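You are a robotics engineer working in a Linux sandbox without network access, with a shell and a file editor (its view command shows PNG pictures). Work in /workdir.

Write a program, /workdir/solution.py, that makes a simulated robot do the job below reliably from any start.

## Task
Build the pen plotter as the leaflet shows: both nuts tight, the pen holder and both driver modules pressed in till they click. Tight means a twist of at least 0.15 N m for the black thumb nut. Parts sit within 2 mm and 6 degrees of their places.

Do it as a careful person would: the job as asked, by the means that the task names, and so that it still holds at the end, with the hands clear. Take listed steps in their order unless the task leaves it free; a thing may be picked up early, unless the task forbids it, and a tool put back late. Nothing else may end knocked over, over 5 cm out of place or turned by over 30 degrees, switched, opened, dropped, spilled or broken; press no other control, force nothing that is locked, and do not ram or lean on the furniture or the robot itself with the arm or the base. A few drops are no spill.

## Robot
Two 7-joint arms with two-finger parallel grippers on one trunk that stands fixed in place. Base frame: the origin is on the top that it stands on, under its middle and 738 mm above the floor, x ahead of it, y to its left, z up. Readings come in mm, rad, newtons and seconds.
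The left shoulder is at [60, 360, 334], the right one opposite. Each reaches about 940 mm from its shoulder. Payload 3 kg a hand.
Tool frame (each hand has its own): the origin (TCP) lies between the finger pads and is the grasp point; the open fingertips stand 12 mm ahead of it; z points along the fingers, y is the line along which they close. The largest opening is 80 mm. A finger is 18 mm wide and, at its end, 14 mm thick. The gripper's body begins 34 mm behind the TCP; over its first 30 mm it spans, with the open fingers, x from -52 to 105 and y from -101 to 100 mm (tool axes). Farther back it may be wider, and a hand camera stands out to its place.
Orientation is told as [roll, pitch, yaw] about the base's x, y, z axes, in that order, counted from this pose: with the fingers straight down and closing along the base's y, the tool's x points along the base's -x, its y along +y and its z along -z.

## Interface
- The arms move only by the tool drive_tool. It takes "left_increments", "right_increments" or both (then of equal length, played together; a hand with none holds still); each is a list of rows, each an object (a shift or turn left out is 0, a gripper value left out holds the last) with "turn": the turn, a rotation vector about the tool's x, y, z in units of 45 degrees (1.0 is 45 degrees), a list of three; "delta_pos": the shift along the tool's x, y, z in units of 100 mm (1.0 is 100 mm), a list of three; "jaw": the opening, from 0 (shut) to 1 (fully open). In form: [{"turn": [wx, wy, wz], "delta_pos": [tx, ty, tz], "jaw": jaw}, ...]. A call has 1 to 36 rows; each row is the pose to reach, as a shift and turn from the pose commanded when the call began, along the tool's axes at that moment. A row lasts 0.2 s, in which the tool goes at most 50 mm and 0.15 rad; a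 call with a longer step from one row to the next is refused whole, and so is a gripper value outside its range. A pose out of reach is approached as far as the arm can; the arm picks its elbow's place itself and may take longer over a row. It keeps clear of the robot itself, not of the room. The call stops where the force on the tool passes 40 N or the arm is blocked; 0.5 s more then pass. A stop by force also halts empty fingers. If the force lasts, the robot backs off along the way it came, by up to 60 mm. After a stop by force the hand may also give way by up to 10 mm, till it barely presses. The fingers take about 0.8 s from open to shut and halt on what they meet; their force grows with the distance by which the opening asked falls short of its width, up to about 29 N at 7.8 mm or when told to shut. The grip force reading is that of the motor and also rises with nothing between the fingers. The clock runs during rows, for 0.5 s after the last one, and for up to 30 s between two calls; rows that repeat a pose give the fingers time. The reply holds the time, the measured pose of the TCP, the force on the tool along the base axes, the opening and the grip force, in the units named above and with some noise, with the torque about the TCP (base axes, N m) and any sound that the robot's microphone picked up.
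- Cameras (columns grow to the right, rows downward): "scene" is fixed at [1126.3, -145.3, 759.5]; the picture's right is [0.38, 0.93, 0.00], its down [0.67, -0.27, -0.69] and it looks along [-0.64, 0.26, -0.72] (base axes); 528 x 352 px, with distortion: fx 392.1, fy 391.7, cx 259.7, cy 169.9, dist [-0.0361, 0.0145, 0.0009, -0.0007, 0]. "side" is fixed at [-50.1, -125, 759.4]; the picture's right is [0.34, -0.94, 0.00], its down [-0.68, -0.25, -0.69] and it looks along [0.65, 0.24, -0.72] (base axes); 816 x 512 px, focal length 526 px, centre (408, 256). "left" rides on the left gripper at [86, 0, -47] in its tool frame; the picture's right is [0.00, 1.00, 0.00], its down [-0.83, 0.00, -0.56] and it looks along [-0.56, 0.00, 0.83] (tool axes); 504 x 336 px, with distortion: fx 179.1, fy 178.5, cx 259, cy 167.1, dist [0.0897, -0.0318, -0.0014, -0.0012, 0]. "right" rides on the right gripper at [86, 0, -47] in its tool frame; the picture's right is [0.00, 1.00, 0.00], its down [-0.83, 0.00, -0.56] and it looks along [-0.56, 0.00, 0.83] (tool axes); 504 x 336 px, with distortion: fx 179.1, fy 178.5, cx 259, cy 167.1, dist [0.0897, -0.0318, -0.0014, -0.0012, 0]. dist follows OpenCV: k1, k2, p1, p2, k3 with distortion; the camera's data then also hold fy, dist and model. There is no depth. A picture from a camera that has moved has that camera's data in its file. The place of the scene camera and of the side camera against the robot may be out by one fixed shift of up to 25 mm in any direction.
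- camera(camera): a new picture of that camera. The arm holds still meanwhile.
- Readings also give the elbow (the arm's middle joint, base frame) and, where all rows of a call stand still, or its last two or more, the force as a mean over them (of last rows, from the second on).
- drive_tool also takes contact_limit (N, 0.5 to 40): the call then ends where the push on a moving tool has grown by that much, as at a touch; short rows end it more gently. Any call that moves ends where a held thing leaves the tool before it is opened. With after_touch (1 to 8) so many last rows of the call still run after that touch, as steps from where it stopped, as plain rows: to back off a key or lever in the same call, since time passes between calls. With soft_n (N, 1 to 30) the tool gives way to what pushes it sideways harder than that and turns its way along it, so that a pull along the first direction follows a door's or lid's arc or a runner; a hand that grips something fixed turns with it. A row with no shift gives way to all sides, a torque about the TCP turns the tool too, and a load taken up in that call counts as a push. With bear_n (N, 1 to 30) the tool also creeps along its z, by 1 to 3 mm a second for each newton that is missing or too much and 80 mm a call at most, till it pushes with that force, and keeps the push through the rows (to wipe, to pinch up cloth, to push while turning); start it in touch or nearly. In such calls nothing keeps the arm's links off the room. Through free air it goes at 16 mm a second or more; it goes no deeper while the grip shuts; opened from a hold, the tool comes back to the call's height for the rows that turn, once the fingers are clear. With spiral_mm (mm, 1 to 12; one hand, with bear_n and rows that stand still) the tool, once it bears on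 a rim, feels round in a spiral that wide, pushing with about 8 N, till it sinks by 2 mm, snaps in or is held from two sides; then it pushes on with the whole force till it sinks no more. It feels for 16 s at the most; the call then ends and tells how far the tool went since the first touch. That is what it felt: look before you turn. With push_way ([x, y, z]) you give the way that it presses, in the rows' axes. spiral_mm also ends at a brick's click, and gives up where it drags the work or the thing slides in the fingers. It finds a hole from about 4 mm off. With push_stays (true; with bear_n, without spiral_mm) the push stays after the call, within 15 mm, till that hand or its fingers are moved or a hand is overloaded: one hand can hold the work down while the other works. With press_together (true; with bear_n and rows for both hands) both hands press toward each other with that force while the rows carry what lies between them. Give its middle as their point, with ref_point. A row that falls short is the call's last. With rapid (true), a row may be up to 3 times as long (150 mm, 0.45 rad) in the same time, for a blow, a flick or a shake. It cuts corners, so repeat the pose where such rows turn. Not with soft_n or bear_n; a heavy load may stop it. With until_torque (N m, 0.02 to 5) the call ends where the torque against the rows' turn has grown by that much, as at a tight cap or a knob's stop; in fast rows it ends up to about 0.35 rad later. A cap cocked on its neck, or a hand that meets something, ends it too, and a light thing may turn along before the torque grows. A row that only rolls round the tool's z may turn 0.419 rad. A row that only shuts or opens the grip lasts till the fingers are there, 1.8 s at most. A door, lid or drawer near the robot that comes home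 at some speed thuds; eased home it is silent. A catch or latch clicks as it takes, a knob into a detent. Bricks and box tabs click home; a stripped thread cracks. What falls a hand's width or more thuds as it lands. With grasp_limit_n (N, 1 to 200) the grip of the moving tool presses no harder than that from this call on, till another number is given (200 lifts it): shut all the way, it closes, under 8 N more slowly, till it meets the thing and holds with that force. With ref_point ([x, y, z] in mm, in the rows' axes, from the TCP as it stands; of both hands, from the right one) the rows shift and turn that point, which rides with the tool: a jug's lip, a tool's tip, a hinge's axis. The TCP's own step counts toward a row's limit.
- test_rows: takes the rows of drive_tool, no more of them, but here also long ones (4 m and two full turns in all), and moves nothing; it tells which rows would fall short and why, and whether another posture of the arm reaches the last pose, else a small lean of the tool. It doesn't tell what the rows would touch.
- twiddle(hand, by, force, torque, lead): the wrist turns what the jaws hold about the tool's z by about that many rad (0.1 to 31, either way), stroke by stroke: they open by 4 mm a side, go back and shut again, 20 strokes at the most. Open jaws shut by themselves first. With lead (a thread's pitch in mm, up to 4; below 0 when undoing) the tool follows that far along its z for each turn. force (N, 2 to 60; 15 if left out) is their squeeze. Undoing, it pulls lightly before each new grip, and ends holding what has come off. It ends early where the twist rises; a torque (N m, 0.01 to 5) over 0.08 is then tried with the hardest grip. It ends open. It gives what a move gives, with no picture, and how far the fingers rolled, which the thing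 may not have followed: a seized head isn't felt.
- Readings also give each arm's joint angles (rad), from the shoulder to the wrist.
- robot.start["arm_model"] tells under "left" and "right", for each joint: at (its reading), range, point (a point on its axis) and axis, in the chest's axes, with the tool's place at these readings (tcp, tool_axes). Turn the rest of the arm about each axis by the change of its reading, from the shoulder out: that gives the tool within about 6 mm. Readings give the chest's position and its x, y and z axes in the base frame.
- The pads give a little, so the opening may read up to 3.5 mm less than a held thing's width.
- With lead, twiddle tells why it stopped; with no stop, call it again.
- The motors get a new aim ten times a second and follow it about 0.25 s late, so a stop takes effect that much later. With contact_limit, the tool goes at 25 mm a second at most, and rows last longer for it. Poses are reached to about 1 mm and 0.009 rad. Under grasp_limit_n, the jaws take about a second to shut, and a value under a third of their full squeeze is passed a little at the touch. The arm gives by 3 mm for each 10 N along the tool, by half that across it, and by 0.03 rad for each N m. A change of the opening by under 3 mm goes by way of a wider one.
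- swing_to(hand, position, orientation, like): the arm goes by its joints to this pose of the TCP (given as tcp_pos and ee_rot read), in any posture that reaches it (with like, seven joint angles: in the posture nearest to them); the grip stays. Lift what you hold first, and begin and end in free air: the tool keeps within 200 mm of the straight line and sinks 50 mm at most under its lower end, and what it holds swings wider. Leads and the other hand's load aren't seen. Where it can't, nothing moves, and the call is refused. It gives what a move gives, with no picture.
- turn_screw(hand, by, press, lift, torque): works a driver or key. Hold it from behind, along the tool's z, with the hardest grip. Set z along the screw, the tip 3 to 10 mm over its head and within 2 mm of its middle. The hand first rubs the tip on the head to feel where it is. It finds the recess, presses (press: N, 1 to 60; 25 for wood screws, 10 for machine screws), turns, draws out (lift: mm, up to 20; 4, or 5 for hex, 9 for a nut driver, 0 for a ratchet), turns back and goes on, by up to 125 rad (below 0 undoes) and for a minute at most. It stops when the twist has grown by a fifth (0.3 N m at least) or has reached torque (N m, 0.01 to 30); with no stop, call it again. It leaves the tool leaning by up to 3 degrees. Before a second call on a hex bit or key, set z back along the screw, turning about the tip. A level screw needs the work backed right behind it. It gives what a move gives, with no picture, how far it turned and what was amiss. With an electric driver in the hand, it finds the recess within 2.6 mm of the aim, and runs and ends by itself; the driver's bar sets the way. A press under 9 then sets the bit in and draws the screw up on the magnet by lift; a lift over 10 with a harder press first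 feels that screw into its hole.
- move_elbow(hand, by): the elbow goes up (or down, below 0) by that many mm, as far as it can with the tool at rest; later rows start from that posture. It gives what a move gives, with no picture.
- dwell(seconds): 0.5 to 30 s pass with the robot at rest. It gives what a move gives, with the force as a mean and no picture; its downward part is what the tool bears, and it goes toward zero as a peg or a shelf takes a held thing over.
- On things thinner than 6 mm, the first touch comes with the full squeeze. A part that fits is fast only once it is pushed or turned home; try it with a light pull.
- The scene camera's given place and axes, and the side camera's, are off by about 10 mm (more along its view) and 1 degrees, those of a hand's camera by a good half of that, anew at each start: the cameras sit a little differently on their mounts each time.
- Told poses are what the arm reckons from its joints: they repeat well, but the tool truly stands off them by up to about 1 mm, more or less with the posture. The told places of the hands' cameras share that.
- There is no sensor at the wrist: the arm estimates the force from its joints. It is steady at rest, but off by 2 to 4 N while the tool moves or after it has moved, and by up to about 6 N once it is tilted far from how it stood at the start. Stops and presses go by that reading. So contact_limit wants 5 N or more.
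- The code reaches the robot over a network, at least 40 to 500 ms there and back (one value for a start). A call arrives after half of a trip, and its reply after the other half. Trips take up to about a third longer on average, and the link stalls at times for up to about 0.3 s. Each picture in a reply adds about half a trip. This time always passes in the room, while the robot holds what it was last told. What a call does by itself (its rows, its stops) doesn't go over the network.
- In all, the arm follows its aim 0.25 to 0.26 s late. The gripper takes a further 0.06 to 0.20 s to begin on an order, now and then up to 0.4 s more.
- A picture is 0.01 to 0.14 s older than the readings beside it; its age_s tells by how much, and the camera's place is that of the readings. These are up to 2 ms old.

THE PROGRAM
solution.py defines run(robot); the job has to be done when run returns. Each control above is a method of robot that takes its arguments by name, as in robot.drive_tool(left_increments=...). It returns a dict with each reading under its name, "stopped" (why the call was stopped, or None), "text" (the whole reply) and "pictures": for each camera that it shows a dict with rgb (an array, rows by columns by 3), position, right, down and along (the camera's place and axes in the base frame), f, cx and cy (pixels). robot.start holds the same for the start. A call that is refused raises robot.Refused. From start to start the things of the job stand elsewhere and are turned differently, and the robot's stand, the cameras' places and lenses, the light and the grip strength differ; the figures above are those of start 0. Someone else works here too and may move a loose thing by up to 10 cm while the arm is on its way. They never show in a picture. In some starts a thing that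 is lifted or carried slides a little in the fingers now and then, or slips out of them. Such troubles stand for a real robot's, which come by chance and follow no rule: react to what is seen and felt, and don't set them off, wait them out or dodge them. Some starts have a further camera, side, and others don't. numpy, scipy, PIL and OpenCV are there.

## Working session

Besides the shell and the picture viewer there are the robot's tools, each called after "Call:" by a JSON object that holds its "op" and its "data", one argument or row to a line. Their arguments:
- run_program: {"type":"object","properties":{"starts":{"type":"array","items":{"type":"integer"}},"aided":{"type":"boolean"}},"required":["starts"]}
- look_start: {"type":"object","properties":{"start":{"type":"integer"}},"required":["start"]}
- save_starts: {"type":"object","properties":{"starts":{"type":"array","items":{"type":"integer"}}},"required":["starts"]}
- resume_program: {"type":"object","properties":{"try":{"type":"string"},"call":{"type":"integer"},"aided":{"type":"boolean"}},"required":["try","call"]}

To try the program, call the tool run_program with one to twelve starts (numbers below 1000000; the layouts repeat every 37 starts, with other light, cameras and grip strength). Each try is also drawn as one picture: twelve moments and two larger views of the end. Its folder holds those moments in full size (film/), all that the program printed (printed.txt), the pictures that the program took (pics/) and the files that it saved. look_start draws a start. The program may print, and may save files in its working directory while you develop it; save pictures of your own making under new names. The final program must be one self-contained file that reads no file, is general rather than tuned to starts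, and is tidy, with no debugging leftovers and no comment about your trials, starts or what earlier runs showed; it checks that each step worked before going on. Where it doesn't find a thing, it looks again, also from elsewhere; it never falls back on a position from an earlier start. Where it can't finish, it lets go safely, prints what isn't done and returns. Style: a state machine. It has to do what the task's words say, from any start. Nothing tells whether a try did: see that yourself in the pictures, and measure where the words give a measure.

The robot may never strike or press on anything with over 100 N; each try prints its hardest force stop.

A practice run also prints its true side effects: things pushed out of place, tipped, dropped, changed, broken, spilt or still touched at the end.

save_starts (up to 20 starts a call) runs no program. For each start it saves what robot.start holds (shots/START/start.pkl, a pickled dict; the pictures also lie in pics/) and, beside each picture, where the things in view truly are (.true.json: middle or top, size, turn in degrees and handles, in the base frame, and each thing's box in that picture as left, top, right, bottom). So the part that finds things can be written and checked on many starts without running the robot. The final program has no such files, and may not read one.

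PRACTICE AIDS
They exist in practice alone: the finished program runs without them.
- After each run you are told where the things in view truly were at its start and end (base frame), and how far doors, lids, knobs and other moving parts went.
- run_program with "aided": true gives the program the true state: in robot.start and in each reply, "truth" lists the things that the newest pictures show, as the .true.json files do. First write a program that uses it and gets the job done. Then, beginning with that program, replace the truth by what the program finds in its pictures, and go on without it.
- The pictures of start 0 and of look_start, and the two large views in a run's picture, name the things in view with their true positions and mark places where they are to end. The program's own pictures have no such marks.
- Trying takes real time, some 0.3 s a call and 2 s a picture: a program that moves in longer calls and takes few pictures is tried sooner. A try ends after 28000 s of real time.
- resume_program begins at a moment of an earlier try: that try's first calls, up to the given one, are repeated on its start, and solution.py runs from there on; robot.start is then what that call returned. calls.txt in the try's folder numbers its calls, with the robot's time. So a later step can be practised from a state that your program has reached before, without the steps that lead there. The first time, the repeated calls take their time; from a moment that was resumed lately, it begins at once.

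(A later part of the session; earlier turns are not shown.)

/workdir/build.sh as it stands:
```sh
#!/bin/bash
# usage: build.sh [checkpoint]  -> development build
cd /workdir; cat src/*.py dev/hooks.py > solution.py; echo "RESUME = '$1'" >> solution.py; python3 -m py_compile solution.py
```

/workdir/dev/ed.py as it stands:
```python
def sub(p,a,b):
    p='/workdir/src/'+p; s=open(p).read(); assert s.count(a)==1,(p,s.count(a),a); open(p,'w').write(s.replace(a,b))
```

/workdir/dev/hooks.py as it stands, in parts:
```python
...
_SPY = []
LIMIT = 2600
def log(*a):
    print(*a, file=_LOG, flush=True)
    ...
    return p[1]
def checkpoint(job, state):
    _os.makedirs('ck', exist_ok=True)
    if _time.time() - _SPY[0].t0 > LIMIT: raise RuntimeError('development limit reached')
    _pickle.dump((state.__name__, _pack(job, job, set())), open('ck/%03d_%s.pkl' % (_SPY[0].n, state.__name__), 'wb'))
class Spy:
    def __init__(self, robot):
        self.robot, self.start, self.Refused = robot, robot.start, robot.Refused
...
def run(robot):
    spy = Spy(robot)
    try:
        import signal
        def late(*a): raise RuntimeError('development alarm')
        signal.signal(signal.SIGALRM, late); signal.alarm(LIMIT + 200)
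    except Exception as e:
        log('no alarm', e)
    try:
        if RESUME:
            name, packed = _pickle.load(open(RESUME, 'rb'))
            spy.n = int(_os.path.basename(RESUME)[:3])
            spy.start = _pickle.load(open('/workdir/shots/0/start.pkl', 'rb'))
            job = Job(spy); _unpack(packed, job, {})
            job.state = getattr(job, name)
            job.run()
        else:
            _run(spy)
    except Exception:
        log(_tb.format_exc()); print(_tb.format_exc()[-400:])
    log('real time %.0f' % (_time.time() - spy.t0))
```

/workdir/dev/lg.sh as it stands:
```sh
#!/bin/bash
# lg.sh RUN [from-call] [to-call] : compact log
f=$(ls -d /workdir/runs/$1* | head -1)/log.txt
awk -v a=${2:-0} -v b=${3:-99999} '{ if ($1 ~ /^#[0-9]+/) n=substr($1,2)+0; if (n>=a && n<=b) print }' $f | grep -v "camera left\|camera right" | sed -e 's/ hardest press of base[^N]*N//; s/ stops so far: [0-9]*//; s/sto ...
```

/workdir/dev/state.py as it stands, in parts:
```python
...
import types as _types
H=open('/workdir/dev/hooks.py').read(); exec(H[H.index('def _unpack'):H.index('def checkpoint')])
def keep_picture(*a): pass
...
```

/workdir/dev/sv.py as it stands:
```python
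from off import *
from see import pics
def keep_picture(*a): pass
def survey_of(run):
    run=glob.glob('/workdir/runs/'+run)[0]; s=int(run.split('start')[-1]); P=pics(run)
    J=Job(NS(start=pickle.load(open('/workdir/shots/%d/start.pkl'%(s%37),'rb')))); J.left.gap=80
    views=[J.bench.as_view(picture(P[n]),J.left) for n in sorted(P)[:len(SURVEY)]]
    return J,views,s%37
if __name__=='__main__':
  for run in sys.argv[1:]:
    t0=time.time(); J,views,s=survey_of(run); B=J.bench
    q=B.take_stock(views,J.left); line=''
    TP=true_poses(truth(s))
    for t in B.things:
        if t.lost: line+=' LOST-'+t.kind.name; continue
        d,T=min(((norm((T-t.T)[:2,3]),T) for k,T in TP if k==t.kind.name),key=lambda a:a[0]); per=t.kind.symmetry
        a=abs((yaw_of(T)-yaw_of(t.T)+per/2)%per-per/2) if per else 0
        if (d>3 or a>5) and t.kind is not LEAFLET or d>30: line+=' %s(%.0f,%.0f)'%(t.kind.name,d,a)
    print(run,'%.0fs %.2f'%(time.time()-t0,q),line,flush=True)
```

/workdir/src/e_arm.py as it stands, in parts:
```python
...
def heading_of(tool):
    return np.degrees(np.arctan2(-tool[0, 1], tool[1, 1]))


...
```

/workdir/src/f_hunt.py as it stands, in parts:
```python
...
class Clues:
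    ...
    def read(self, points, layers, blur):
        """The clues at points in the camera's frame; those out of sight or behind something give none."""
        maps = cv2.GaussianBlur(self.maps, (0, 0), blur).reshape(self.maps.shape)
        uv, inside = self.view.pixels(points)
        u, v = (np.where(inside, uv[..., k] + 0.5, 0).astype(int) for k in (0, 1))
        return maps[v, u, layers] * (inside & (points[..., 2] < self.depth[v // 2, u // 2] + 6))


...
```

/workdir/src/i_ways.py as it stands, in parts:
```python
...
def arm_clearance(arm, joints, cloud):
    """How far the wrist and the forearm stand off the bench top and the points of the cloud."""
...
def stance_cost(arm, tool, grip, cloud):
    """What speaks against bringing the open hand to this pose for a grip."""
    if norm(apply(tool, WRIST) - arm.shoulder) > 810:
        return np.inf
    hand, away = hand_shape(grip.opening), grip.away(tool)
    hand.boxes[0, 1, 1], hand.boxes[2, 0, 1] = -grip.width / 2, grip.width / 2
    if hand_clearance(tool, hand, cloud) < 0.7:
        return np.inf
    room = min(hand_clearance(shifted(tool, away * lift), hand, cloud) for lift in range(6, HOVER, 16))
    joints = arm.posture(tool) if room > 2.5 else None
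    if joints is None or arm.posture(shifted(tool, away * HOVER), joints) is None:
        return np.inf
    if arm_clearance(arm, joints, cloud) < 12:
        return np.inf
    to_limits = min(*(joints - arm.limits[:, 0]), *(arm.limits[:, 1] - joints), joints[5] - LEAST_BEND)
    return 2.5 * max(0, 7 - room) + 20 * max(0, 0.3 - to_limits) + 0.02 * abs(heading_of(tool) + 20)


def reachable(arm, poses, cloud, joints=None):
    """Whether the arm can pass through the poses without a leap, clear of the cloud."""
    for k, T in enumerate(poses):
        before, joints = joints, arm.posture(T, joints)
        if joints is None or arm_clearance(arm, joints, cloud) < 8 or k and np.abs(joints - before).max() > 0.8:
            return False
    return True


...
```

View /workdir/v/see.png

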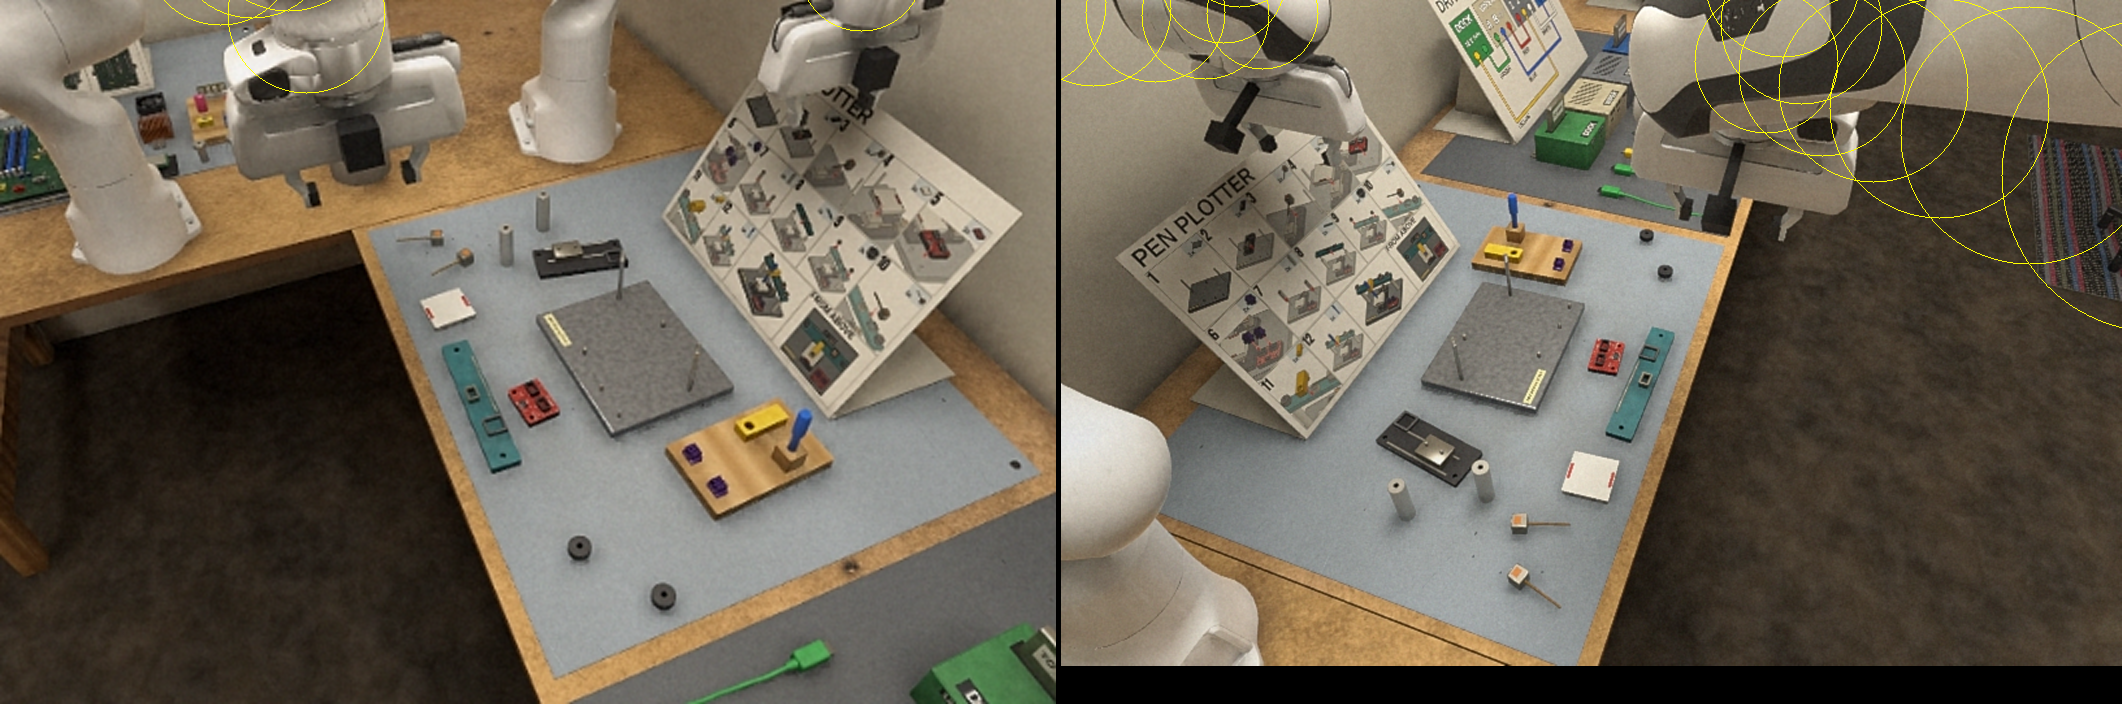

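```bash
cd /workdir/dev; python3 - <<'E'
from ed import sub
sub('i_ways.py',"""    if arm_clearance(arm, joints, cloud) < 12:
        return np.inf
""","""    arm_room = arm_clearance(arm, joints, cloud)
    if arm_room < 4:
        return np.inf
""")
sub('i_ways.py',"""    return 2.5 * max(0, 7 - room) + 20 * max(0, 0.3 - to_limits) + 0.02 * abs(heading_of(tool) + 20)
""","""    cramped = 2.5 * max(0, 7 - room) + 1.5 * max(0, 15 - arm_room) + 20 * max(0, 0.3 - to_limits)
    return cramped + 0.02 * abs(heading_of(tool) + 20)
""")
sub('i_ways.py',"arm_clearance(arm, joints, cloud) < 8 or","arm_clearance(arm, joints, cloud) < 2 or")
s=open('hooks.py').read()
s=s.replace("LIMIT = 2600\n","LIMIT = 1500\nSEARCHES = 14\nUNTIL = None\n_COUNT = Counter()\n")
s=s.replace("def checkpoint(job, state):\n","def checkpoint(job, state):\n    _COUNT[state.__name__] += 1\n")
s=s.replace("""open('ck/%03d_%s.pkl' % (_SPY[0].n, state.__name__), 'wb'))
""","""open('ck/%03d_%s.pkl' % (_SPY[0].n, state.__name__), 'wb'))
    if _COUNT['search'] > SEARCHES or job.troubles > SEARCHES or (UNTIL and UNTIL(job, state)): raise RuntimeError('development stop')
""")
s=s.replace("print(_tb.format_exc()[-400:])","print(_tb.format_exc()[-400:] if 'development' not in _tb.format_exc()[-60:] else 'dev stop')")
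open('hooks.py','w').write(s)
E
export OMP_NUM_THREADS=1 OPENBLAS_NUM_THREADS=1; (timeout 500 python3 sv.py 015_start2 015_start3 015_start4 017_start10 017_start5 017_start8 2>&1 | tail) & timeout 500 python3 sv.py 018_start4 018_start7 018_start11 019_start1 019_start5 2>&1 | tail; wait
```

```text
018_start4 22s 0.91 
018_start7 22s 0.94 
018_start11 22s 0.92 
019_start1 22s 0.91 
019_start5 22s 0.90 
015_start2 21s 0.92 
015_start3 21s 0.92 
015_start4 22s 0.91 
017_start10 22s 0.93 
017_start5 22s 0.90 
017_start8 21s 0.92 
```

```bash
cd /workdir; ./build.sh
```

```text
(no output)
```

Call:
{"op": "run_program", "data": {
  "starts": [18,5,8],
  "aided": true
}}

```text
start 18: the program ran to its end; ended at 1152 s after 367 calls; force stops 0; side effects: none; picture: runs/020_start18/film.png
truly, at the start (base frame, mm): plotter base middle [523.0, 124.0, 51.0], turned 9.0 degrees; bed sled middle [336.0, 167.0, 16.0], turned -8.0 degrees; paper bed middle [426.0, -48.0, 7.0], turned 2.0 degrees; plotter gantry middle [585.0, -54.0, 12.0], turned 3.0 degrees; sled motor middle [293.0, 13.0, 11.0], turned -10.0 degrees; spacer tube middle [254.0, 252.0, 34.0], turned 7.0 degrees; sled motor middle [230.0, 102.0, 11.0], turned 35.0 degrees; spacer tube middle [300.0, 272.0, 34.0], turned -3.0 degrees; controller board middle [708.0, 14.0, 10.0], turned 7.0 degrees; plotter pen middle [750.0, 187.0, 56.0], turned -6.0 degrees; black thumb nut middle [804.0, -26.0, 10.0], turned 32.0 degrees; black thumb nut middle [906.0, 130.0, 9.0], turned -38.0 degrees; driver module middle [688.0, 102.0, 22.0], turned -6.0 degrees; driver module middle [736.0, 97.0, 22.0], turned -6.0 degrees; pen holder middle [698.0, 195.0, 20.0], turned -6.0 degrees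; pen plotter leaflet middle [602.0, 387.0, 135.0], turned 5.0 degrees
truly, at the end (base frame, mm): plotter base middle [521.0, 126.0, 51.0], turned 9.0 degrees; bed sled middle [521.0, 126.0, 32.0], turned 9.0 degrees; paper bed middle [519.0, 108.0, 45.0], turned 9.0 degrees; plotter gantry middle [517.0, 156.0, 92.0], turned 9.0 degrees; sled motor middle [532.0, 151.0, 35.0], turned 10.0 degrees; spacer tube middle [603.0, 170.0, 50.0], turned 22.0 degrees; sled motor middle [537.0, 164.0, 101.0], turned -81.0 degrees; spacer tube middle [430.0, 141.0, 50.0], turned -3.0 degrees; controller board middle [595.0, 85.0, 26.0], turned 9.0 degrees; plotter pen middle [519.0, 107.0, 99.0], turned -6.0 degrees; black thumb nut middle [429.0, 141.0, 99.0], turned 30.0 degrees; black thumb nut middle [603.0, 169.0, 99.0], turned 81.0 degrees; driver module middle [580.0, 89.0, 38.0], turned 9.0 degrees; driver module middle [608.0, 93.0, 38.0], turned -172.0 degrees; pen holder middle [516.0, 125.0, 103.0], turned 9.0 degrees; plotter parts rack middle [719.0, 161.0, 22.0], turned -6.0 degrees
the plotter is built

start 5: the program ran to its end; ended at 1137 s after 277 calls; force stops 0; side effects: none; picture: runs/020_start5/film.png
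truly, at the start (base frame, mm): plotter base middle [544.0, 216.0, 51.0], turned 4.0 degrees; bed sled middle [377.0, 258.0, 16.0], turned 11.0 degrees; paper bed middle [344.0, 54.0, 7.0], turned -1.0 degrees; plotter gantry middle [503.0, 43.0, 12.0], turned 8.0 degrees; sled motor middle [308.0, 194.0, 11.0], turned 1.0 degrees; spacer tube middle [371.0, 153.0, 34.0], turned -21.0 degrees; sled motor middle [207.0, 100.0, 11.0], turned 24.0 degrees; spacer tube middle [207.0, 213.0, 34.0], turned 21.0 degrees; controller board middle [704.0, 43.0, 10.0], turned 10.0 degrees; plotter pen middle [762.0, 258.0, 56.0], turned 1.0 degrees; black thumb nut middle [840.0, 193.0, 10.0], turned -23.0 degrees; black thumb nut middle [802.0, -15.0, 10.0], turned -23.0 degrees; driver module middle [711.0, 165.0, 22.0], turned 1.0 degrees; driver module middle [759.0, 166.0, 22.0], turned 1.0 degrees; pen holder middle [710.0, 259.0, 20.0], turned 1.0 degrees; pen plotter leaflet middle [426.0, 476.0, 135.0], turned 8.0 degrees
truly, at the end (base frame, mm): plotter base middle [543.0, 215.0, 51.0], turned 4.0 degrees; bed sled middle [543.0, 215.0, 32.0], turned 4.0 degrees; paper bed middle [539.0, 197.0, 45.0], turned 4.0 degrees; plotter gantry middle [541.0, 245.0, 92.0], turned 4.0 degrees; sled motor middle [556.0, 239.0, 35.0], turned 4.0 degrees; spacer tube middle [453.0, 240.0, 50.0], turned -4.0 degrees; sled motor middle [207.0, 100.0, 11.0], turned 24.0 degrees; spacer tube middle [628.0, 250.0, 50.0], turned 36.0 degrees; controller board middle [612.0, 168.0, 26.0], turned 3.0 degrees; plotter pen middle [761.0, 258.0, 56.0], turned 1.0 degrees; black thumb nut middle [453.0, 240.0, 99.0], turned -54.0 degrees; black thumb nut middle [629.0, 251.0, 99.0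], turned -24.0 degrees; driver module middle [598.0, 173.0, 38.0], turned 4.0 degrees; driver module middle [626.0, 174.0, 38.0], turned -177.0 degrees; pen holder middle [709.0, 259.0, 20.0], turned 1.0 degrees; plotter parts rack middle [734.0, 228.0, 22.0], turned 1.0 degrees
dev stop

start 8: the program ran to its end; ended at 1093 s after 305 calls; force stops 0; side effects: plot motor is still touched; picture: runs/020_start8/film.png
truly, at the start (base frame, mm): plotter base middle [551.0, 176.0, 51.0], turned 4.0 degrees; bed sled middle [383.0, 180.0, 16.0], turned -5.0 degrees; paper bed middle [365.0, 14.0, 7.0], turned 9.0 degrees; plotter gantry middle [517.0, -17.0, 12.0], turned 11.0 degrees; sled motor middle [286.0, 53.0, 11.0], turned -22.0 degrees; spacer tube middle [295.0, 270.0, 34.0], turned 29.0 degrees; sled motor middle [216.0, 92.0, 11.0], turned -31.0 degrees; spacer tube middle [289.0, 171.0, 34.0], turned -33.0 degrees; controller board middle [671.0, 16.0, 10.0], turned 17.0 degrees; plotter pen middle [766.0, 176.0, 56.0], turned 1.0 degrees; black thumb nut middle [758.0, 0.0, 10.0], turned 28.0 degrees; black thumb nut middle [824.0, 56.0, 10.0], turned -11.0 degrees; driver module middle [715.0, 84.0, 22.0], turned 1.0 degrees; driver module middle [763.0, 84.0, 22.0], turned 1.0 degrees; pen holder middle [714.0, 178.0, 20.0], turned 1.0 degrees; pen plotter leaflet middle [551.0, 416.0, 135.0], turned -6.0 degrees
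truly, at the end (base frame, mm): plotter base middle [547.0, 176.0, 51.0], turned 4.0 degrees; bed sled middle [547.0, 176.0, 32.0], turned 4.0 degrees; paper bed middle [543.0, 158.0, 45.0], turned 4.0 degrees; plotter gantry middle [544.0, 205.0, 92.0], turned 4.0 degrees; sled motor middle [560.0, 200.0, 35.0], turned 4.0 degrees; spacer tube middle [632.0, 212.0, 50.0], turned 27.0 degrees; sled motor middle [565.0, 212.0, 112.0], turned -86.0 degrees; spacer tube middle [457.0, 198.0, 50.0], turned -18.0 degrees; controller board middle [617.0, 129.0, 26.0], turned 5.0 degrees; plotter pen middle [766.0, 176.0, 56.0], turned 1.0 degrees; black thumb nut middle [457.0, 199.0, 99.0], turned -2.0 degrees; black thumb nut middle [632.0, 212.0, 99.0], turned -37.0 degrees; driver module middle [603.0, 134.0, 38.0], turned 5.0 degrees; driver module middle [631.0, 136.0, 39.0], turned -175.0 degrees; pen holder middle [714.0, 178.0, 20.0], turned 1.0 degrees; plotter parts rack middle [738.0, 146.0, 22.0], turned 1.0 degrees
dev stop
```

```bash
cd /workdir; cat > dev/ev.sh <<'E'
#!/bin/bash
# ev.sh RUN : events of a run
f=$(ls -d /workdir/runs/$1* | head -1)/log.txt
awk '{ if ($1 ~ /^#[0-9]+/) n=$1; if ($0 ~ /^== (search|set_down|let_go|recover|inspect|give_up)|TROUBLE|^plan|hunted|gone|SLID|^stock|^calib|real time|Error|spiral|pushed/) print n, $0 }' $f | sed -e 's/  */ /g; s/\[ /[/g; s/ \]/]/g; s/ w \([0-9]*\) \[[^]]*\] turns [-0-9]* [-0-9]*/ w\1/; s/ lean 0 -> 0//; s/ r-\?0\b//g; s/plan \([0-9]*\) left/plan \1/; s/\.\([] ]\)/\1/g' | cut -c1-170
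E
chmod +x dev/ev.sh; for r in 020_start18 020_start5 020_start8; do echo $r; dev/ev.sh $r; done
```

```text
020_start18
#18 stock 0.8908237618871186 [-1.75 4.46 7.59 -0.01 0.01 0] []
#18 plan 11 sled sled w40 from [329 150 28] h-8 p13 to [522 107 44] h9 p13
#36 plan 13 motor sled motor w18 from [298 38 28] h-10 p7 to [530 176 52] h9 p7
#54 plan 4 bed paper bed w58 from [426 -47 15] h2 p0 to [519 107 53] h9 p-0
#58 == search None
#64 plan 6 bed paper bed w58 from [349 -10 17] h-0 p7 to [520 107 55] h9 p7
#83 plan 9 controller controller w42 from [701 14 17] h7 p-7 to [589 84 33] h9 p-7
#102 plan 6 module right module w14 from [736 98 38] h84 p7 to [609 92 54] h-81 p7
#114 SLID
#119 pushed 4.7 [0.19 -1.33]
#120 #120 t=259 left=5 bear_n=10 push_way=[-0.16, -0.0, 0.99] spiral_mm=3 [608.8 90.1 53.8] [0.2 9.3 -81.4] F [-1.9 -1.7 2.3] gap 13.0 the left tool went since the first 
#120 spiral 0.4 [-0.61 -1.43]
#123 plan 1 module left module w13 from [688 102 36] h-6 p0 to [581 88 52] h10 p-0
#136 SLID
#143 plan 13 spacer left spacer w20 from [302 272 63] h-15 p26 to [433 141 79] h-15 p26
#162 plan 16 spacer right spacer w20 from [257 251 63] h-30 p34 to [610 167 79] h-15 p34
#181 plan 1 gantry gantry w36 from [586 -53 16] h3 p-0 to [520 155 95] h9 p-0
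#200 plan 8 nut stopover w24 from [803 -25 19] h-15 p-13 to [658 -20 19] h0 p-13
#216 plan 2 nut left nut w24 from [660 -20 17] h-15 p0 to [431 141 107] h-0 p-0
#227 SLID
#232 pushed 6.3 [-0.22 -0.06]
#243 plan 26 nut stopover w24 from [899 129 20] h-165 p34 to [365 -1 20] h-15 p34
#254 SLID
#258 plan 5 nut right nut w24 from [360 0 17] h-15 p0 to [603 169 107] h-15 p-0
#269 SLID
#274 pushed 6.3 [-0.04 -0.55]
#294 plan 18 motor gantry motor w18 from [217 120 24] h-55 p19 to [557 168 114] h-171 p19
#316 plan 15 holder pen holder w22 from [701 214 35] h83 p26 to [511 144 119] h99 p26
#338 plan 0 pen pen w15 from [751 188 90] h-15 p0 to [517 107 135] h-15 p-0
#359 == inspect None
#367 real time 1488
020_start5
#19 stock 0.9047285464098074 [1.94 -3.72 3.97 -0 -0.01 0.01] []
#19 plan 25 sled sled w40 from [377 239 31] h11 p13 to [542 198 47] h4 p13
#37 plan 25 motor sled motor w18 from [312 218 29] h-179 p-19 to [559 266 53] h-176 p-19
#56 plan 8 bed paper bed w58 from [344 51 17] h-91 p13 to [540 195 55] h-86 p13
#75 plan 10 controller controller w42 from [697 41 17] h9 p-7 to [607 168 33] h4 p-7
#93 plan 6 module right module w14 from [759 167 38] h92 p7 to [627 175 54] h-86 p7
#105 SLID
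#110 pushed 3.8 [0.5 0.15]
#115 plan 1 module left module w13 from [711 165 36] h2 p-0 to [600 173 52] h4 p0
#128 SLID
#135 plan 5 spacer left spacer w20 from [371 152 61] h-30 p7 to [455 240 77] h-15 p7
#146 SLID
#148 SLID
#154 plan 18 spacer right spacer w20 from [211 209 63] h-30 p42 to [636 251 79] h-15 p42
#173 plan 3 gantry gantry w36 from [505 42 16] h8 p-0 to [545 246 95] h4 p0
#192 plan 2 nut left nut w24 from [841 193 17] h-15 p0 to [455 240 107] h-15 p-0
#208 pushed 5.7 [-0.68 -0.32]
#225 plan 9 nut stopover w24 from [801 -15 19] h-15 p-13 to [678 40 19] h15 p-13
#241 plan 0 nut right nut w24 from [680 40 17] h-15 p0 to [630 251 107] h-15 p-0
#258 pushed 6.1 [0.32 0.16]
#277 if self.n > 1200 or _time.time() - self.t0 > LIMIT: raise RuntimeError('development limit reached')
#277 RuntimeError: development limit reached
#277 real time 1518
020_start8
#18 stock 0.9263835411757945 [1.74 -0.66 1.52 0 -0 -0] []
#18 plan 10 sled sled w40 from [376 162 28] h-5 p13 to [548 157 44] h4 p13
#22 == search None
#29 plan 12 sled sled w40 from [349 242 28] h-2 p13 to [548 157 44] h4 p13
#48 plan 13 motor sled motor w18 from [296 76 28] h-22 p7 to [563 225 52] h4 p7
#68 plan 6 bed paper bed w58 from [365 14 17] h9 p7 to [547 158 55] h4 p7
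#87 plan 9 controller controller w42 from [664 14 17] h17 p-7 to [613 127 33] h4 p-7
#100 SLID
#105 plan 7 module right module w14 from [763 85 38] h90 p7 to [633 134 54] h-86 p7
#117 SLID
#122 pushed 1.4 [0.3 -0.3]
#126 plan 1 module left module w13 from [715 83 36] h-0 p-0 to [606 133 52] h4 p-0
#147 plan 9 spacer left spacer w20 from [290 170 62] h-30 p19 to [462 199 78] h-15 p19
#166 plan 13 spacer right spacer w20 from [297 270 63] h-15 p26 to [640 211 79] h-15 p26
#177 SLID
#185 plan 1 gantry gantry w36 from [518 -17 15] h11 p-0 to [551 205 95] h4 p-0
#196 SLID
#205 plan 1 nut left nut w24 from [758 -0 17] h-15 p0 to [461 200 107] h-15 p-0
#221 pushed 5.7 [-0.57 -0.23]
#244 plan 5 nut stopover w24 from [823 56 18] h-15 p-7 to [659 0 18] h-15 p-7
#261 plan 0 nut right nut w24 from [660 0 17] h-15 p0 to [634 211 107] h-15 p-0
#277 pushed 5.5 [0.45 0.18]
#291 plan 20 motor gantry motor w18 from [232 111 29] h-31 p19 to [590 209 119] h-86 p19
#305 if self.n > 1200 or _time.time() - self.t0 > LIMIT: raise RuntimeError('development limit reached')
#305 RuntimeError: development limit reached
#305 real time 1502
```

```bash
cd /workdir; dev/lg.sh 020_start18 106 141 | grep -v "elbow\|^== \|controller" | cut -c1-175; dev/lg.sh 020_start8 112 124 | grep -v "elbow\|^== \|controller" | cut -c1-175
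```

```text
 check module 0.94 1.00 [735.42 97.47 11.] -6.1
 #107 t=230 left=2 [735.6 98.4 65.1] [-0.1 7.1 84.1] F [-3. 0.2 1.2] gap 24.1
 #108 t=232 left=7 cl=6.0 [736. 98.8 37.6] [0. 7. 83.6] F [-0.7 -0.8 2.6] gap 24.1
 #109 t=234 left=1 [735.9 98.8 37.5] [0. 7. 83.6] F [-1.1 -1.2 2.7] gap 13.0
 TRUE plotter pen [750.0, 188.0, 56.0] -6.0 0 [8.0, 103.0]
 gripped 0.95 [0.44 0.52 -0.39 0.02 1.51 0.51]
 #111 t=235 left=4 cl=15 [735.3 98.6 53.8] [0. 7. 83.6] F [-0.7 -0.8 -0.1] gap 13.0
 TRUE driver module [735.0, 96.0, 38.0] -6.0 0 [27.0, 48.0]
 #112 t=244 left=36 [628. 92.7 76.2] [0.1 7. -55.6] F [-1. -1.3 1.1] gap 13.0
 TRUE driver module [627.0, 94.0, 60.0] -145.0 0 [49.0, 70.0]
 #113 t=246 left=7 [608.8 92.6 76.2] [0.2 7. -80.9] F [-1.1 -0.4 -0.8] gap 13.0
 TRUE driver module [609.0, 94.0, 60.0] -171.0 0 [50.0, 71.0]
 load [0.95 0.76 0.69 0.47] [-0.01 -0.05 -0.09 0.04 -2.09 -0.01] middle [608.62 93.65 60.28]
 SLID
 plotter 0.89 [0.5 -0.64 -0.03] slack [-0.01 0.01 0.03]
 #115 t=248 left=4 cl=8 [609.7 91.5 64.7] [0.2 9.1 -80.9] F [-3.6 -0.1 1.5] gap 13.0
 TRUE driver module [610.0, 94.0, 49.0] -171.0 2 [38.0, 59.0]
 TRUE driver module [610.0, 93.0, 49.0] -171.0 2 [38.0, 59.0]
 load [0.97 0.72 0.57 0.54] [0.01 0.01 0.06 0.01 0.52 0.01] middle [609.42 93.22 48.77]
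 plotter 0.88 [-0.16 0.08 -0.05] slack [0. -0. -0.12]
 #117 t=249 left=1 cl=8 [609.6 91.2 62.7] [0.2 9.1 -80.9] F [-2.7 -0.2 2.] gap 13.0
 TRUE driver module [610.0, 93.0, 47.0] -171.0 2 [36.0, 57.0]
 #118 t=251 left=10 cl=8 [609.7 90.1 58.5] [0.2 9.1 -80.9] F [-2.7 -2.2 3.1] gap 13.0 TOUCH 8
 TRUE paper bed [520.0, 107.0, 45.0] 10.0 0 [40.0, 49.0]
 TRUE driver module [610.0, 92.0, 43.0] -171.0 2 [32.0, 53.0]
 left 5.1 [0.29 -1.43]
 #119 t=253 left=7 bear_n=10  [609.6 90.2 58.1] [0.2 9. -80.9] F [-3.5 -1.7 9.4] gap 13.0
 TRUE driver module [610.0, 92.0, 42.0] -171.0 2 [31.0, 53.0]
 pushed 4.7 [0.19 -1.33]
 #120 t=259 left=5 bear_n=10  spiral_mm=3 [608.8 90.1 53.8] [0.2 9.3 -81.4] F [-1.9 -1.7 2.3] gap 13.0 the left tool went since the first touch: [-0.8, -0.3, -4.1] heard: snap
 TRUE driver module [609.0, 92.0, 38.0] -171.0 2 [27.0, 49.0]
 spiral 0.4 [-0.61 -1.43]
 #121 t=260 left=1 [609. 90. 54.7] [0.2 9.3 -81.4] F [-1.6 -0.7 1.] gap 24.0
 #122 t=262 left=5 [608.6 89.7 84.2] [0.2 9.3 -81.4] F [-1.6 -0.4 0.5] gap 24.0
 plotter 0.89 [0.19 -0.16 0.] slack [-0. 0. -0.36]
 seated right module 0.92 1.00 [0.11 0.66 0.62]
plan 1 left module left module w 13 [0. 0. 25.2] turns 0 0 from [688. 102. 36.] h-6 p0 r0 to [581. 88. 52.] h10 p-0 r-0 lean 0 -> 0
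 #124 t=268 left=24 [687.7 102.1 124.5] [0.2 -0.1 -6.2] F [-2.9 -0.6 1.2] gap 79.5
 check module 0.87 1.00 [687.48 102.66 11.] -5.7
 #126 t=271 left=5 [687.3 102.2 63.2] [0.2 0. -5.7] F [-1.6 -1.1 1.5] gap 79.5
 check module 0.79 0.99 [688.07 102.72 11.] -7.7
 #128 t=273 left=2 [688. 103.4 63.6] [0.1 -0.1 -7.8] F [-2.3 -1.8 0.] gap 22.9
 #129 t=275 left=7 cl=6.0 [688.1 102.4 36.4] [0.1 -0.1 -7.8] F [-2.7 -1.1 2.5] gap 22.9
 #130 t=276 left=1 [688. 102.5 36.2] [0.1 -0.1 -7.8] F [-2.6 -1.1 2.3] gap 13.0
 TRUE driver module [688.0, 102.0, 22.0] -7.0 0 [11.0, 32.0]
 gripped 0.88 [-0.92 0.09 0.05 0. 2.91 -0.01]
 #132 t=278 left=4 cl=15 [688.1 102.4 52.6] [0.1 -0.1 -7.9] F [-0.6 -0.5 -0.2] gap 13.0
 TRUE driver module [688.0, 102.0, 38.0] -7.0 0 [28.0, 49.0]
 #133 t=280 left=9 [581.4 88. 75.5] [0.1 0. 9.4] F [-2.2 -1.7 1.8] gap 13.0
 TRUE driver module [582.0, 88.0, 61.0] 10.0 0 [50.0, 72.0]
 load [0.77 0.65 0.62 0.6] [0.02 0.1 0.15 -0.06 0.19 0.03] middle [581.35 88.1 60.65]
 plotter 0.89 [-0.56 0.49 0.07] slack [0.01 -0. -0.71]
 #135 t=282 left=4 cl=8 [580.7 88.8 63.3] [0.1 0. 9.4] F [-1.8 -2.2 2.8] gap 13.0
 TRUE driver module [581.0, 88.0, 49.0] 10.0 0 [38.0, 59.0]
 load [0.78 0.61 0.65 0.55] [0.01 0.01 0.14 0. 1.74 0.01] middle [580.5 88.78 48.46]
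 SLID
 plotter 0.88 [-0.2 0.13 -0.03] slack [0. -0. -0.49]
 #137 t=284 left=2 cl=8 [579.9 88.6 61.3] [0.1 -1.9 9.5] F [-1.8 -1. 1.6] gap 13.0
 TRUE driver module [581.0, 88.0, 47.0] 10.0 2 [36.0, 58.0]
 #138 t=287 left=10 cl=8 [580.6 88.6 56.3] [0.1 -1.9 9.5] F [-2.4 -0.8 1.7] gap 13.0 TOUCH 9
 TRUE driver module [582.0, 88.0, 42.0] 10.0 2 [31.0, 53.0]
 TRUE driver module [609.0, 92.0, 38.0] -172.0 2 [27.0, 49.0]
 left 4.0 [0.46 -0.1]
 #139 t=289 left=10 bear_n=25  [581.4 88.1 51.7] [-0.1 -1.7 9.] F [-6.8 2.4 23.8] gap 13.0 heard: snap
 TRUE driver module [582.0, 88.0, 37.0] 9.0 1 [27.0, 48.0]
 clicked -0.6 snap
 #140 t=291 left=1 [581.4 88.2 51.6] [0. -1.7 9.] F [-2. -0.4 1.4] gap 23.1
 TRUE driver module [582.0, 88.0, 37.0] 9.0 0 [27.0, 48.0]
 TRUE driver module [610.0, 92.0, 38.0] -172.0 2 [27.0, 49.0]
 #141 t=293 left=4 [580.5 88.9 71.6] [0. -1.7 9.] F [-2.4 -0.7 1.2] gap 23.1
 #112 t=233 left=1 [763.1 85.4 37.] [0. 6.7 90.7] F [1.1 -0.3 0.9] gap 13.1
 TRUE driver module [763.0, 84.0, 22.0] 0.0 1 [11.0, 32.0]
 gripped 0.89 [0.02 0.52 -0.8 -0.09 1.97 0.25]
 #114 t=235 left=4 cl=15 [763. 85.5 53.4] [0. 6.7 90.7] F [-0.1 0.2 -0.2] gap 13.1
 TRUE driver module [763.0, 84.0, 38.0] 0.0 1 [27.0, 49.0]
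 #115 t=243 left=36 [661.2 124.1 88.5] [-0.3 6.6 -47.7] F [0.7 -1.4 -0.5] gap 13.1
 TRUE driver module [660.0, 125.0, 73.0] -138.0 0 [62.0, 83.0]
 #116 t=246 left=10 [632.9 134.3 75.6] [0.1 6.7 -86.3] F [1. -0.3 -1.3] gap 13.1
 TRUE driver module [633.0, 136.0, 60.0] -177.0 1 [49.0, 71.0]
 load [0.92 0.71 0.55 0.47] [0.02 0.02 -0.14 0.02 -2.15 -0.02] middle [632.89 135.31 60.23]
 SLID
 plotter 0.91 [0.36 -0.65 -0.07] slack [-0. 0.01 -0.67]
 #118 t=247 left=4 cl=8 [633.5 133.3 63.8] [0.1 8.7 -86.2] F [-0.3 -0.5 1.1] gap 13.1
 TRUE driver module [633.0, 135.0, 48.0] -177.0 2 [37.0, 59.0]
 load [0.93 0.62 0.61 0.4] [0.02 0.01 0.04 0.02 0.26 -0.01] middle [633.45 134.9 48.44]
 plotter 0.90 [0.04 -0.16 -0.] slack [-0. 0. -0.41]
 #120 t=249 left=1 cl=8 [633.9 132.1 62.] [0.1 8.7 -86.2] F [-1.2 -1.3 0.6] gap 13.1
 TRUE driver module [634.0, 134.0, 46.0] -177.0 2 [36.0, 57.0]
 #121 t=251 left=10 cl=8 [634. 132.5 57.6] [0.1 8.7 -86.2] F [0.9 0.6 -0.6] gap 13.1 TOUCH 8
 TRUE driver module [634.0, 135.0, 42.0] -177.0 2 [31.0, 53.0]
 left 4.8 [0.2 -0.4]
 #122 t=253 left=7 bear_n=10  [634.1 132.6 54.2] [0.2 8.7 -86.3] F [-1.8 -1.1 7.2] gap 13.1 heard: snap
 TRUE driver module [634.0, 135.0, 39.0] -177.0 2 [28.0, 50.0]
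 pushed 1.4 [0.3 -0.3]
 #123 t=254 left=1 [634.1 132.7 54.1] [0.1 8.7 -86.3] F [-0.4 -1.3 -0.8] gap 24.0
 #124 t=256 left=4 [633.8 132.9 80.2] [0.1 8.7 -86.3] F [0.8 -0.7 -0.2] gap 24.0
```

```bash
cd /workdir; ls; wc -l src/*.py; ls runs | tail -5; cat build.sh; cat dev/hooks.py
```

```text
__pycache__
build.sh
dev
pics
runs
shots
solution.py
src
src_v0
src_v1
src_v2
start0
v
    94 src/a_geometry.py
   174 src/b_shape.py
   222 src/c_parts.py
   202 src/d_fit.py
   199 src/e_arm.py
   136 src/f_find.py
   173 src/f_hunt.py
   292 src/g_bench.py
   132 src/h_grips.py
   141 src/i_ways.py
   193 src/j_plan.py
   438 src/k_job.py
  2396 total
019_start1
019_start5
020_start18
020_start5
020_start8
#!/bin/bash
# usage: build.sh [checkpoint]  -> development build
cd /workdir; cat src/*.py dev/hooks.py > solution.py; echo "RESUME = '$1'" >> solution.py; python3 -m py_compile solution.py


import os as _os, time as _time, pickle as _pickle, traceback as _tb, types as _types, sys as _sys
np.set_printoptions(precision=2, suppress=True, linewidth=200)
_LOG = open('log.txt', 'w')
_SPY = []
LIMIT = 1500
SEARCHES = 14
UNTIL = None
_COUNT = Counter()
def log(*a):
    print(*a, file=_LOG, flush=True)
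def attitude(T):
    return '%s h%.0f p%.0f r%.0f' % (T[:3, 3].round(), heading_of(T), np.degrees(np.arctan2(T[2, 0], -T[2, 2])), np.degrees(np.arcsin(T[2, 1])))
def keep_picture(view, sights):
    if not hasattr(view, 'drawn'):
        view.drawn = cv2.resize((255 * (view.rgb / 255) ** 0.7).astype(np.uint8)[:, :, ::-1], None, fx=3, fy=3, interpolation=cv2.INTER_CUBIC)
        view.number = _SPY[0].n
    for s in sights:
        if s.view is view and len(s.points):
            for (x, y), m, st in zip(view.pixels(apply(s.to_camera(), s.points))[0], s.misfit(), s.strength):
                cv2.circle(view.drawn, (int(((x + .5) * 3 - .5) * 16), int(((y + .5) * 3 - .5) * 16)), 13, (0, 255, 0) if abs(m) < 0.8 and st > LEAST_EDGE else (0, 0, 255), -1, cv2.LINE_AA, 4)
    cv2.imwrite('fit%03d.jpg' % view.number, view.drawn[::-1, ::-1], [cv2.IMWRITE_JPEG_QUALITY, 90])
def keep_tried(*a): pass
def _pack(o, job, seen):
    if isinstance(o, Kind): return ('K', o.name)
    if isinstance(o, Step) and o.parent: return ('S', o.name)
    if isinstance(o, ConvexHull): return ('H', o.points[o.vertices])
    if isinstance(o, Spy): return ('R',)
    if isinstance(o, Shape) or isinstance(o, View): return ('V', None)
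    if isinstance(o, _types.MethodType): return ('M', o.__name__)
    if isinstance(o, (list, tuple, set)): return ('L', type(o).__name__, [_pack(x, job, seen) for x in o])
    if isinstance(o, dict): return ('D', type(o).__name__, [(_pack(k, job, seen), _pack(v, job, seen)) for k, v in o.items()])
    if type(o).__name__ in globals() and hasattr(o, '__dict__') and isinstance(globals()[type(o).__name__], type):
        if id(o) in seen: return ('I', id(o))
        seen.add(id(o)); return ('O', id(o), type(o).__name__, {k: _pack(v, job, seen) for k, v in o.__dict__.items()})
    return ('V', o)
def _unpack(p, job, made):
    t = p[0]
    if t == 'K': return next(k for k in SUPPLY if k.name == p[1])
    if t == 'S': return next(k for k in STEPS if k.name == p[1])
    if t == 'H': return ConvexHull(p[1])
    if t == 'R': return job.robot
    if t == 'M': return getattr(job, p[1])
    if t == 'L': return {'list': list, 'tuple': tuple, 'set': set}[p[1]](_unpack(x, job, made) for x in p[2])
    if t == 'D':
        import collections
        return {'dict': dict, 'Counter': collections.Counter}[p[1]]({_unpack(k, job, made): _unpack(v, job, made) for k, v in p[2]})
    if t == 'I': return made[p[1]]
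    if t == 'O':
        o = made[p[1]] = job if p[2] == 'Job' else object.__new__(globals()[p[2]])
        for k, v in p[3].items(): o.__dict__[k] = _unpack(v, job, made)
        return o
    return p[1]
def checkpoint(job, state):
    _COUNT[state.__name__] += 1
    _os.makedirs('ck', exist_ok=True)
    if _time.time() - _SPY[0].t0 > LIMIT: raise RuntimeError('development limit reached')
    _pickle.dump((state.__name__, _pack(job, job, set())), open('ck/%03d_%s.pkl' % (_SPY[0].n, state.__name__), 'wb'))
    if _COUNT['search'] > SEARCHES or job.troubles > SEARCHES or (UNTIL and UNTIL(job, state)): raise RuntimeError('development stop')
class Spy:
    def __init__(self, robot):
        self.robot, self.start, self.Refused = robot, robot.start, robot.Refused
        self.n, self.t0, self.truth = 0, _time.time(), {}
        self.tape = open('tape.pkl', 'wb')
        self.keep('start', {}, robot.start)
        _SPY[:] = [self]
    def keep(self, name, kw, rep):
        slim = rep
        if isinstance(rep, dict):
            slim = dict(rep)
            slim['pictures'] = {c: {k: v for k, v in p.items() if k != 'rgb'} for c, p in rep.get('pictures', {}).items()}
            for t in rep.get('truth') or []:
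                key = (tuple(t['centre']), t.get('yaw'), t.get('tilt'))
                if key not in self.truth.setdefault(t['name'], set()):
                    if self.n: log('     TRUE', t['name'], t['centre'], t.get('yaw'), t.get('tilt'), t.get('foot_top_z'))
                    self.truth[t['name']].add(key)
        _pickle.dump((name, kw, slim), self.tape); self.tape.flush()
    def __getattr__(self, name):
        def call(**kw):
            self.n += 1
            if self.n > 1200 or _time.time() - self.t0 > LIMIT: raise RuntimeError('development limit reached')
            brief = ' '.join('%s=%s' % (k.replace('_increments', ''), len(v) if k.endswith('increments') else np.round(v, 2).tolist() if isinstance(v, (list, float)) else v) for k, v in kw.items())
            try:
                rep = getattr(self.robot, name)(**kw)
            except self.Refused as e:
                log('  #%d %s %s REFUSED %s' % (self.n, name, brief, e)); self.keep(name, kw, str(e)); raise
            side = kw.get('hand') or ('right' if 'right_increments' in kw else 'left')
            extra = [l for l in rep['text'].split('\n') if not l.startswith(('left_', 'right_', 'chest', 'time', 'left joints', 'right joints', 'taken', 'truth'))]
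            if name == 'camera':
                log('  #%d camera %s' % (self.n, kw['camera']))
            elif side + '_tcp_pos' in rep:
                log('  #%d t=%.0f %s' % (self.n, rep['time'], brief if name == 'drive_tool' else name + ' ' + brief), np.array(rep[side + '_tcp_pos']), np.degrees(rep[side + '_ee_rot']).round(1), 'F', np.array(rep[side + '_ft_force']), 'gap', rep[side + '_finger_gap'], *extra)
            else:
                log('  #%d %s' % (self.n, name), *extra)
            self.keep(name, kw, rep)
            return rep
        return call
_run = run
def run(robot):
    spy = Spy(robot)
    try:
        import signal
        def late(*a): raise RuntimeError('development alarm')
        signal.signal(signal.SIGALRM, late); signal.alarm(LIMIT + 200)
    except Exception as e:
        log('no alarm', e)
    try:
        if RESUME:
            name, packed = _pickle.load(open(RESUME, 'rb'))
            spy.n = int(_os.path.basename(RESUME)[:3])
            spy.start = _pickle.load(open('/workdir/shots/0/start.pkl', 'rb'))
            job = Job(spy); _unpack(packed, job, {})
            job.state = getattr(job, name)
            job.run()
        else:
            _run(spy)
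    except Exception:
        log(_tb.format_exc()); print(_tb.format_exc()[-400:] if 'development' not in _tb.format_exc()[-60:] else 'dev stop')
    log('real time %.0f' % (_time.time() - spy.t0))
```

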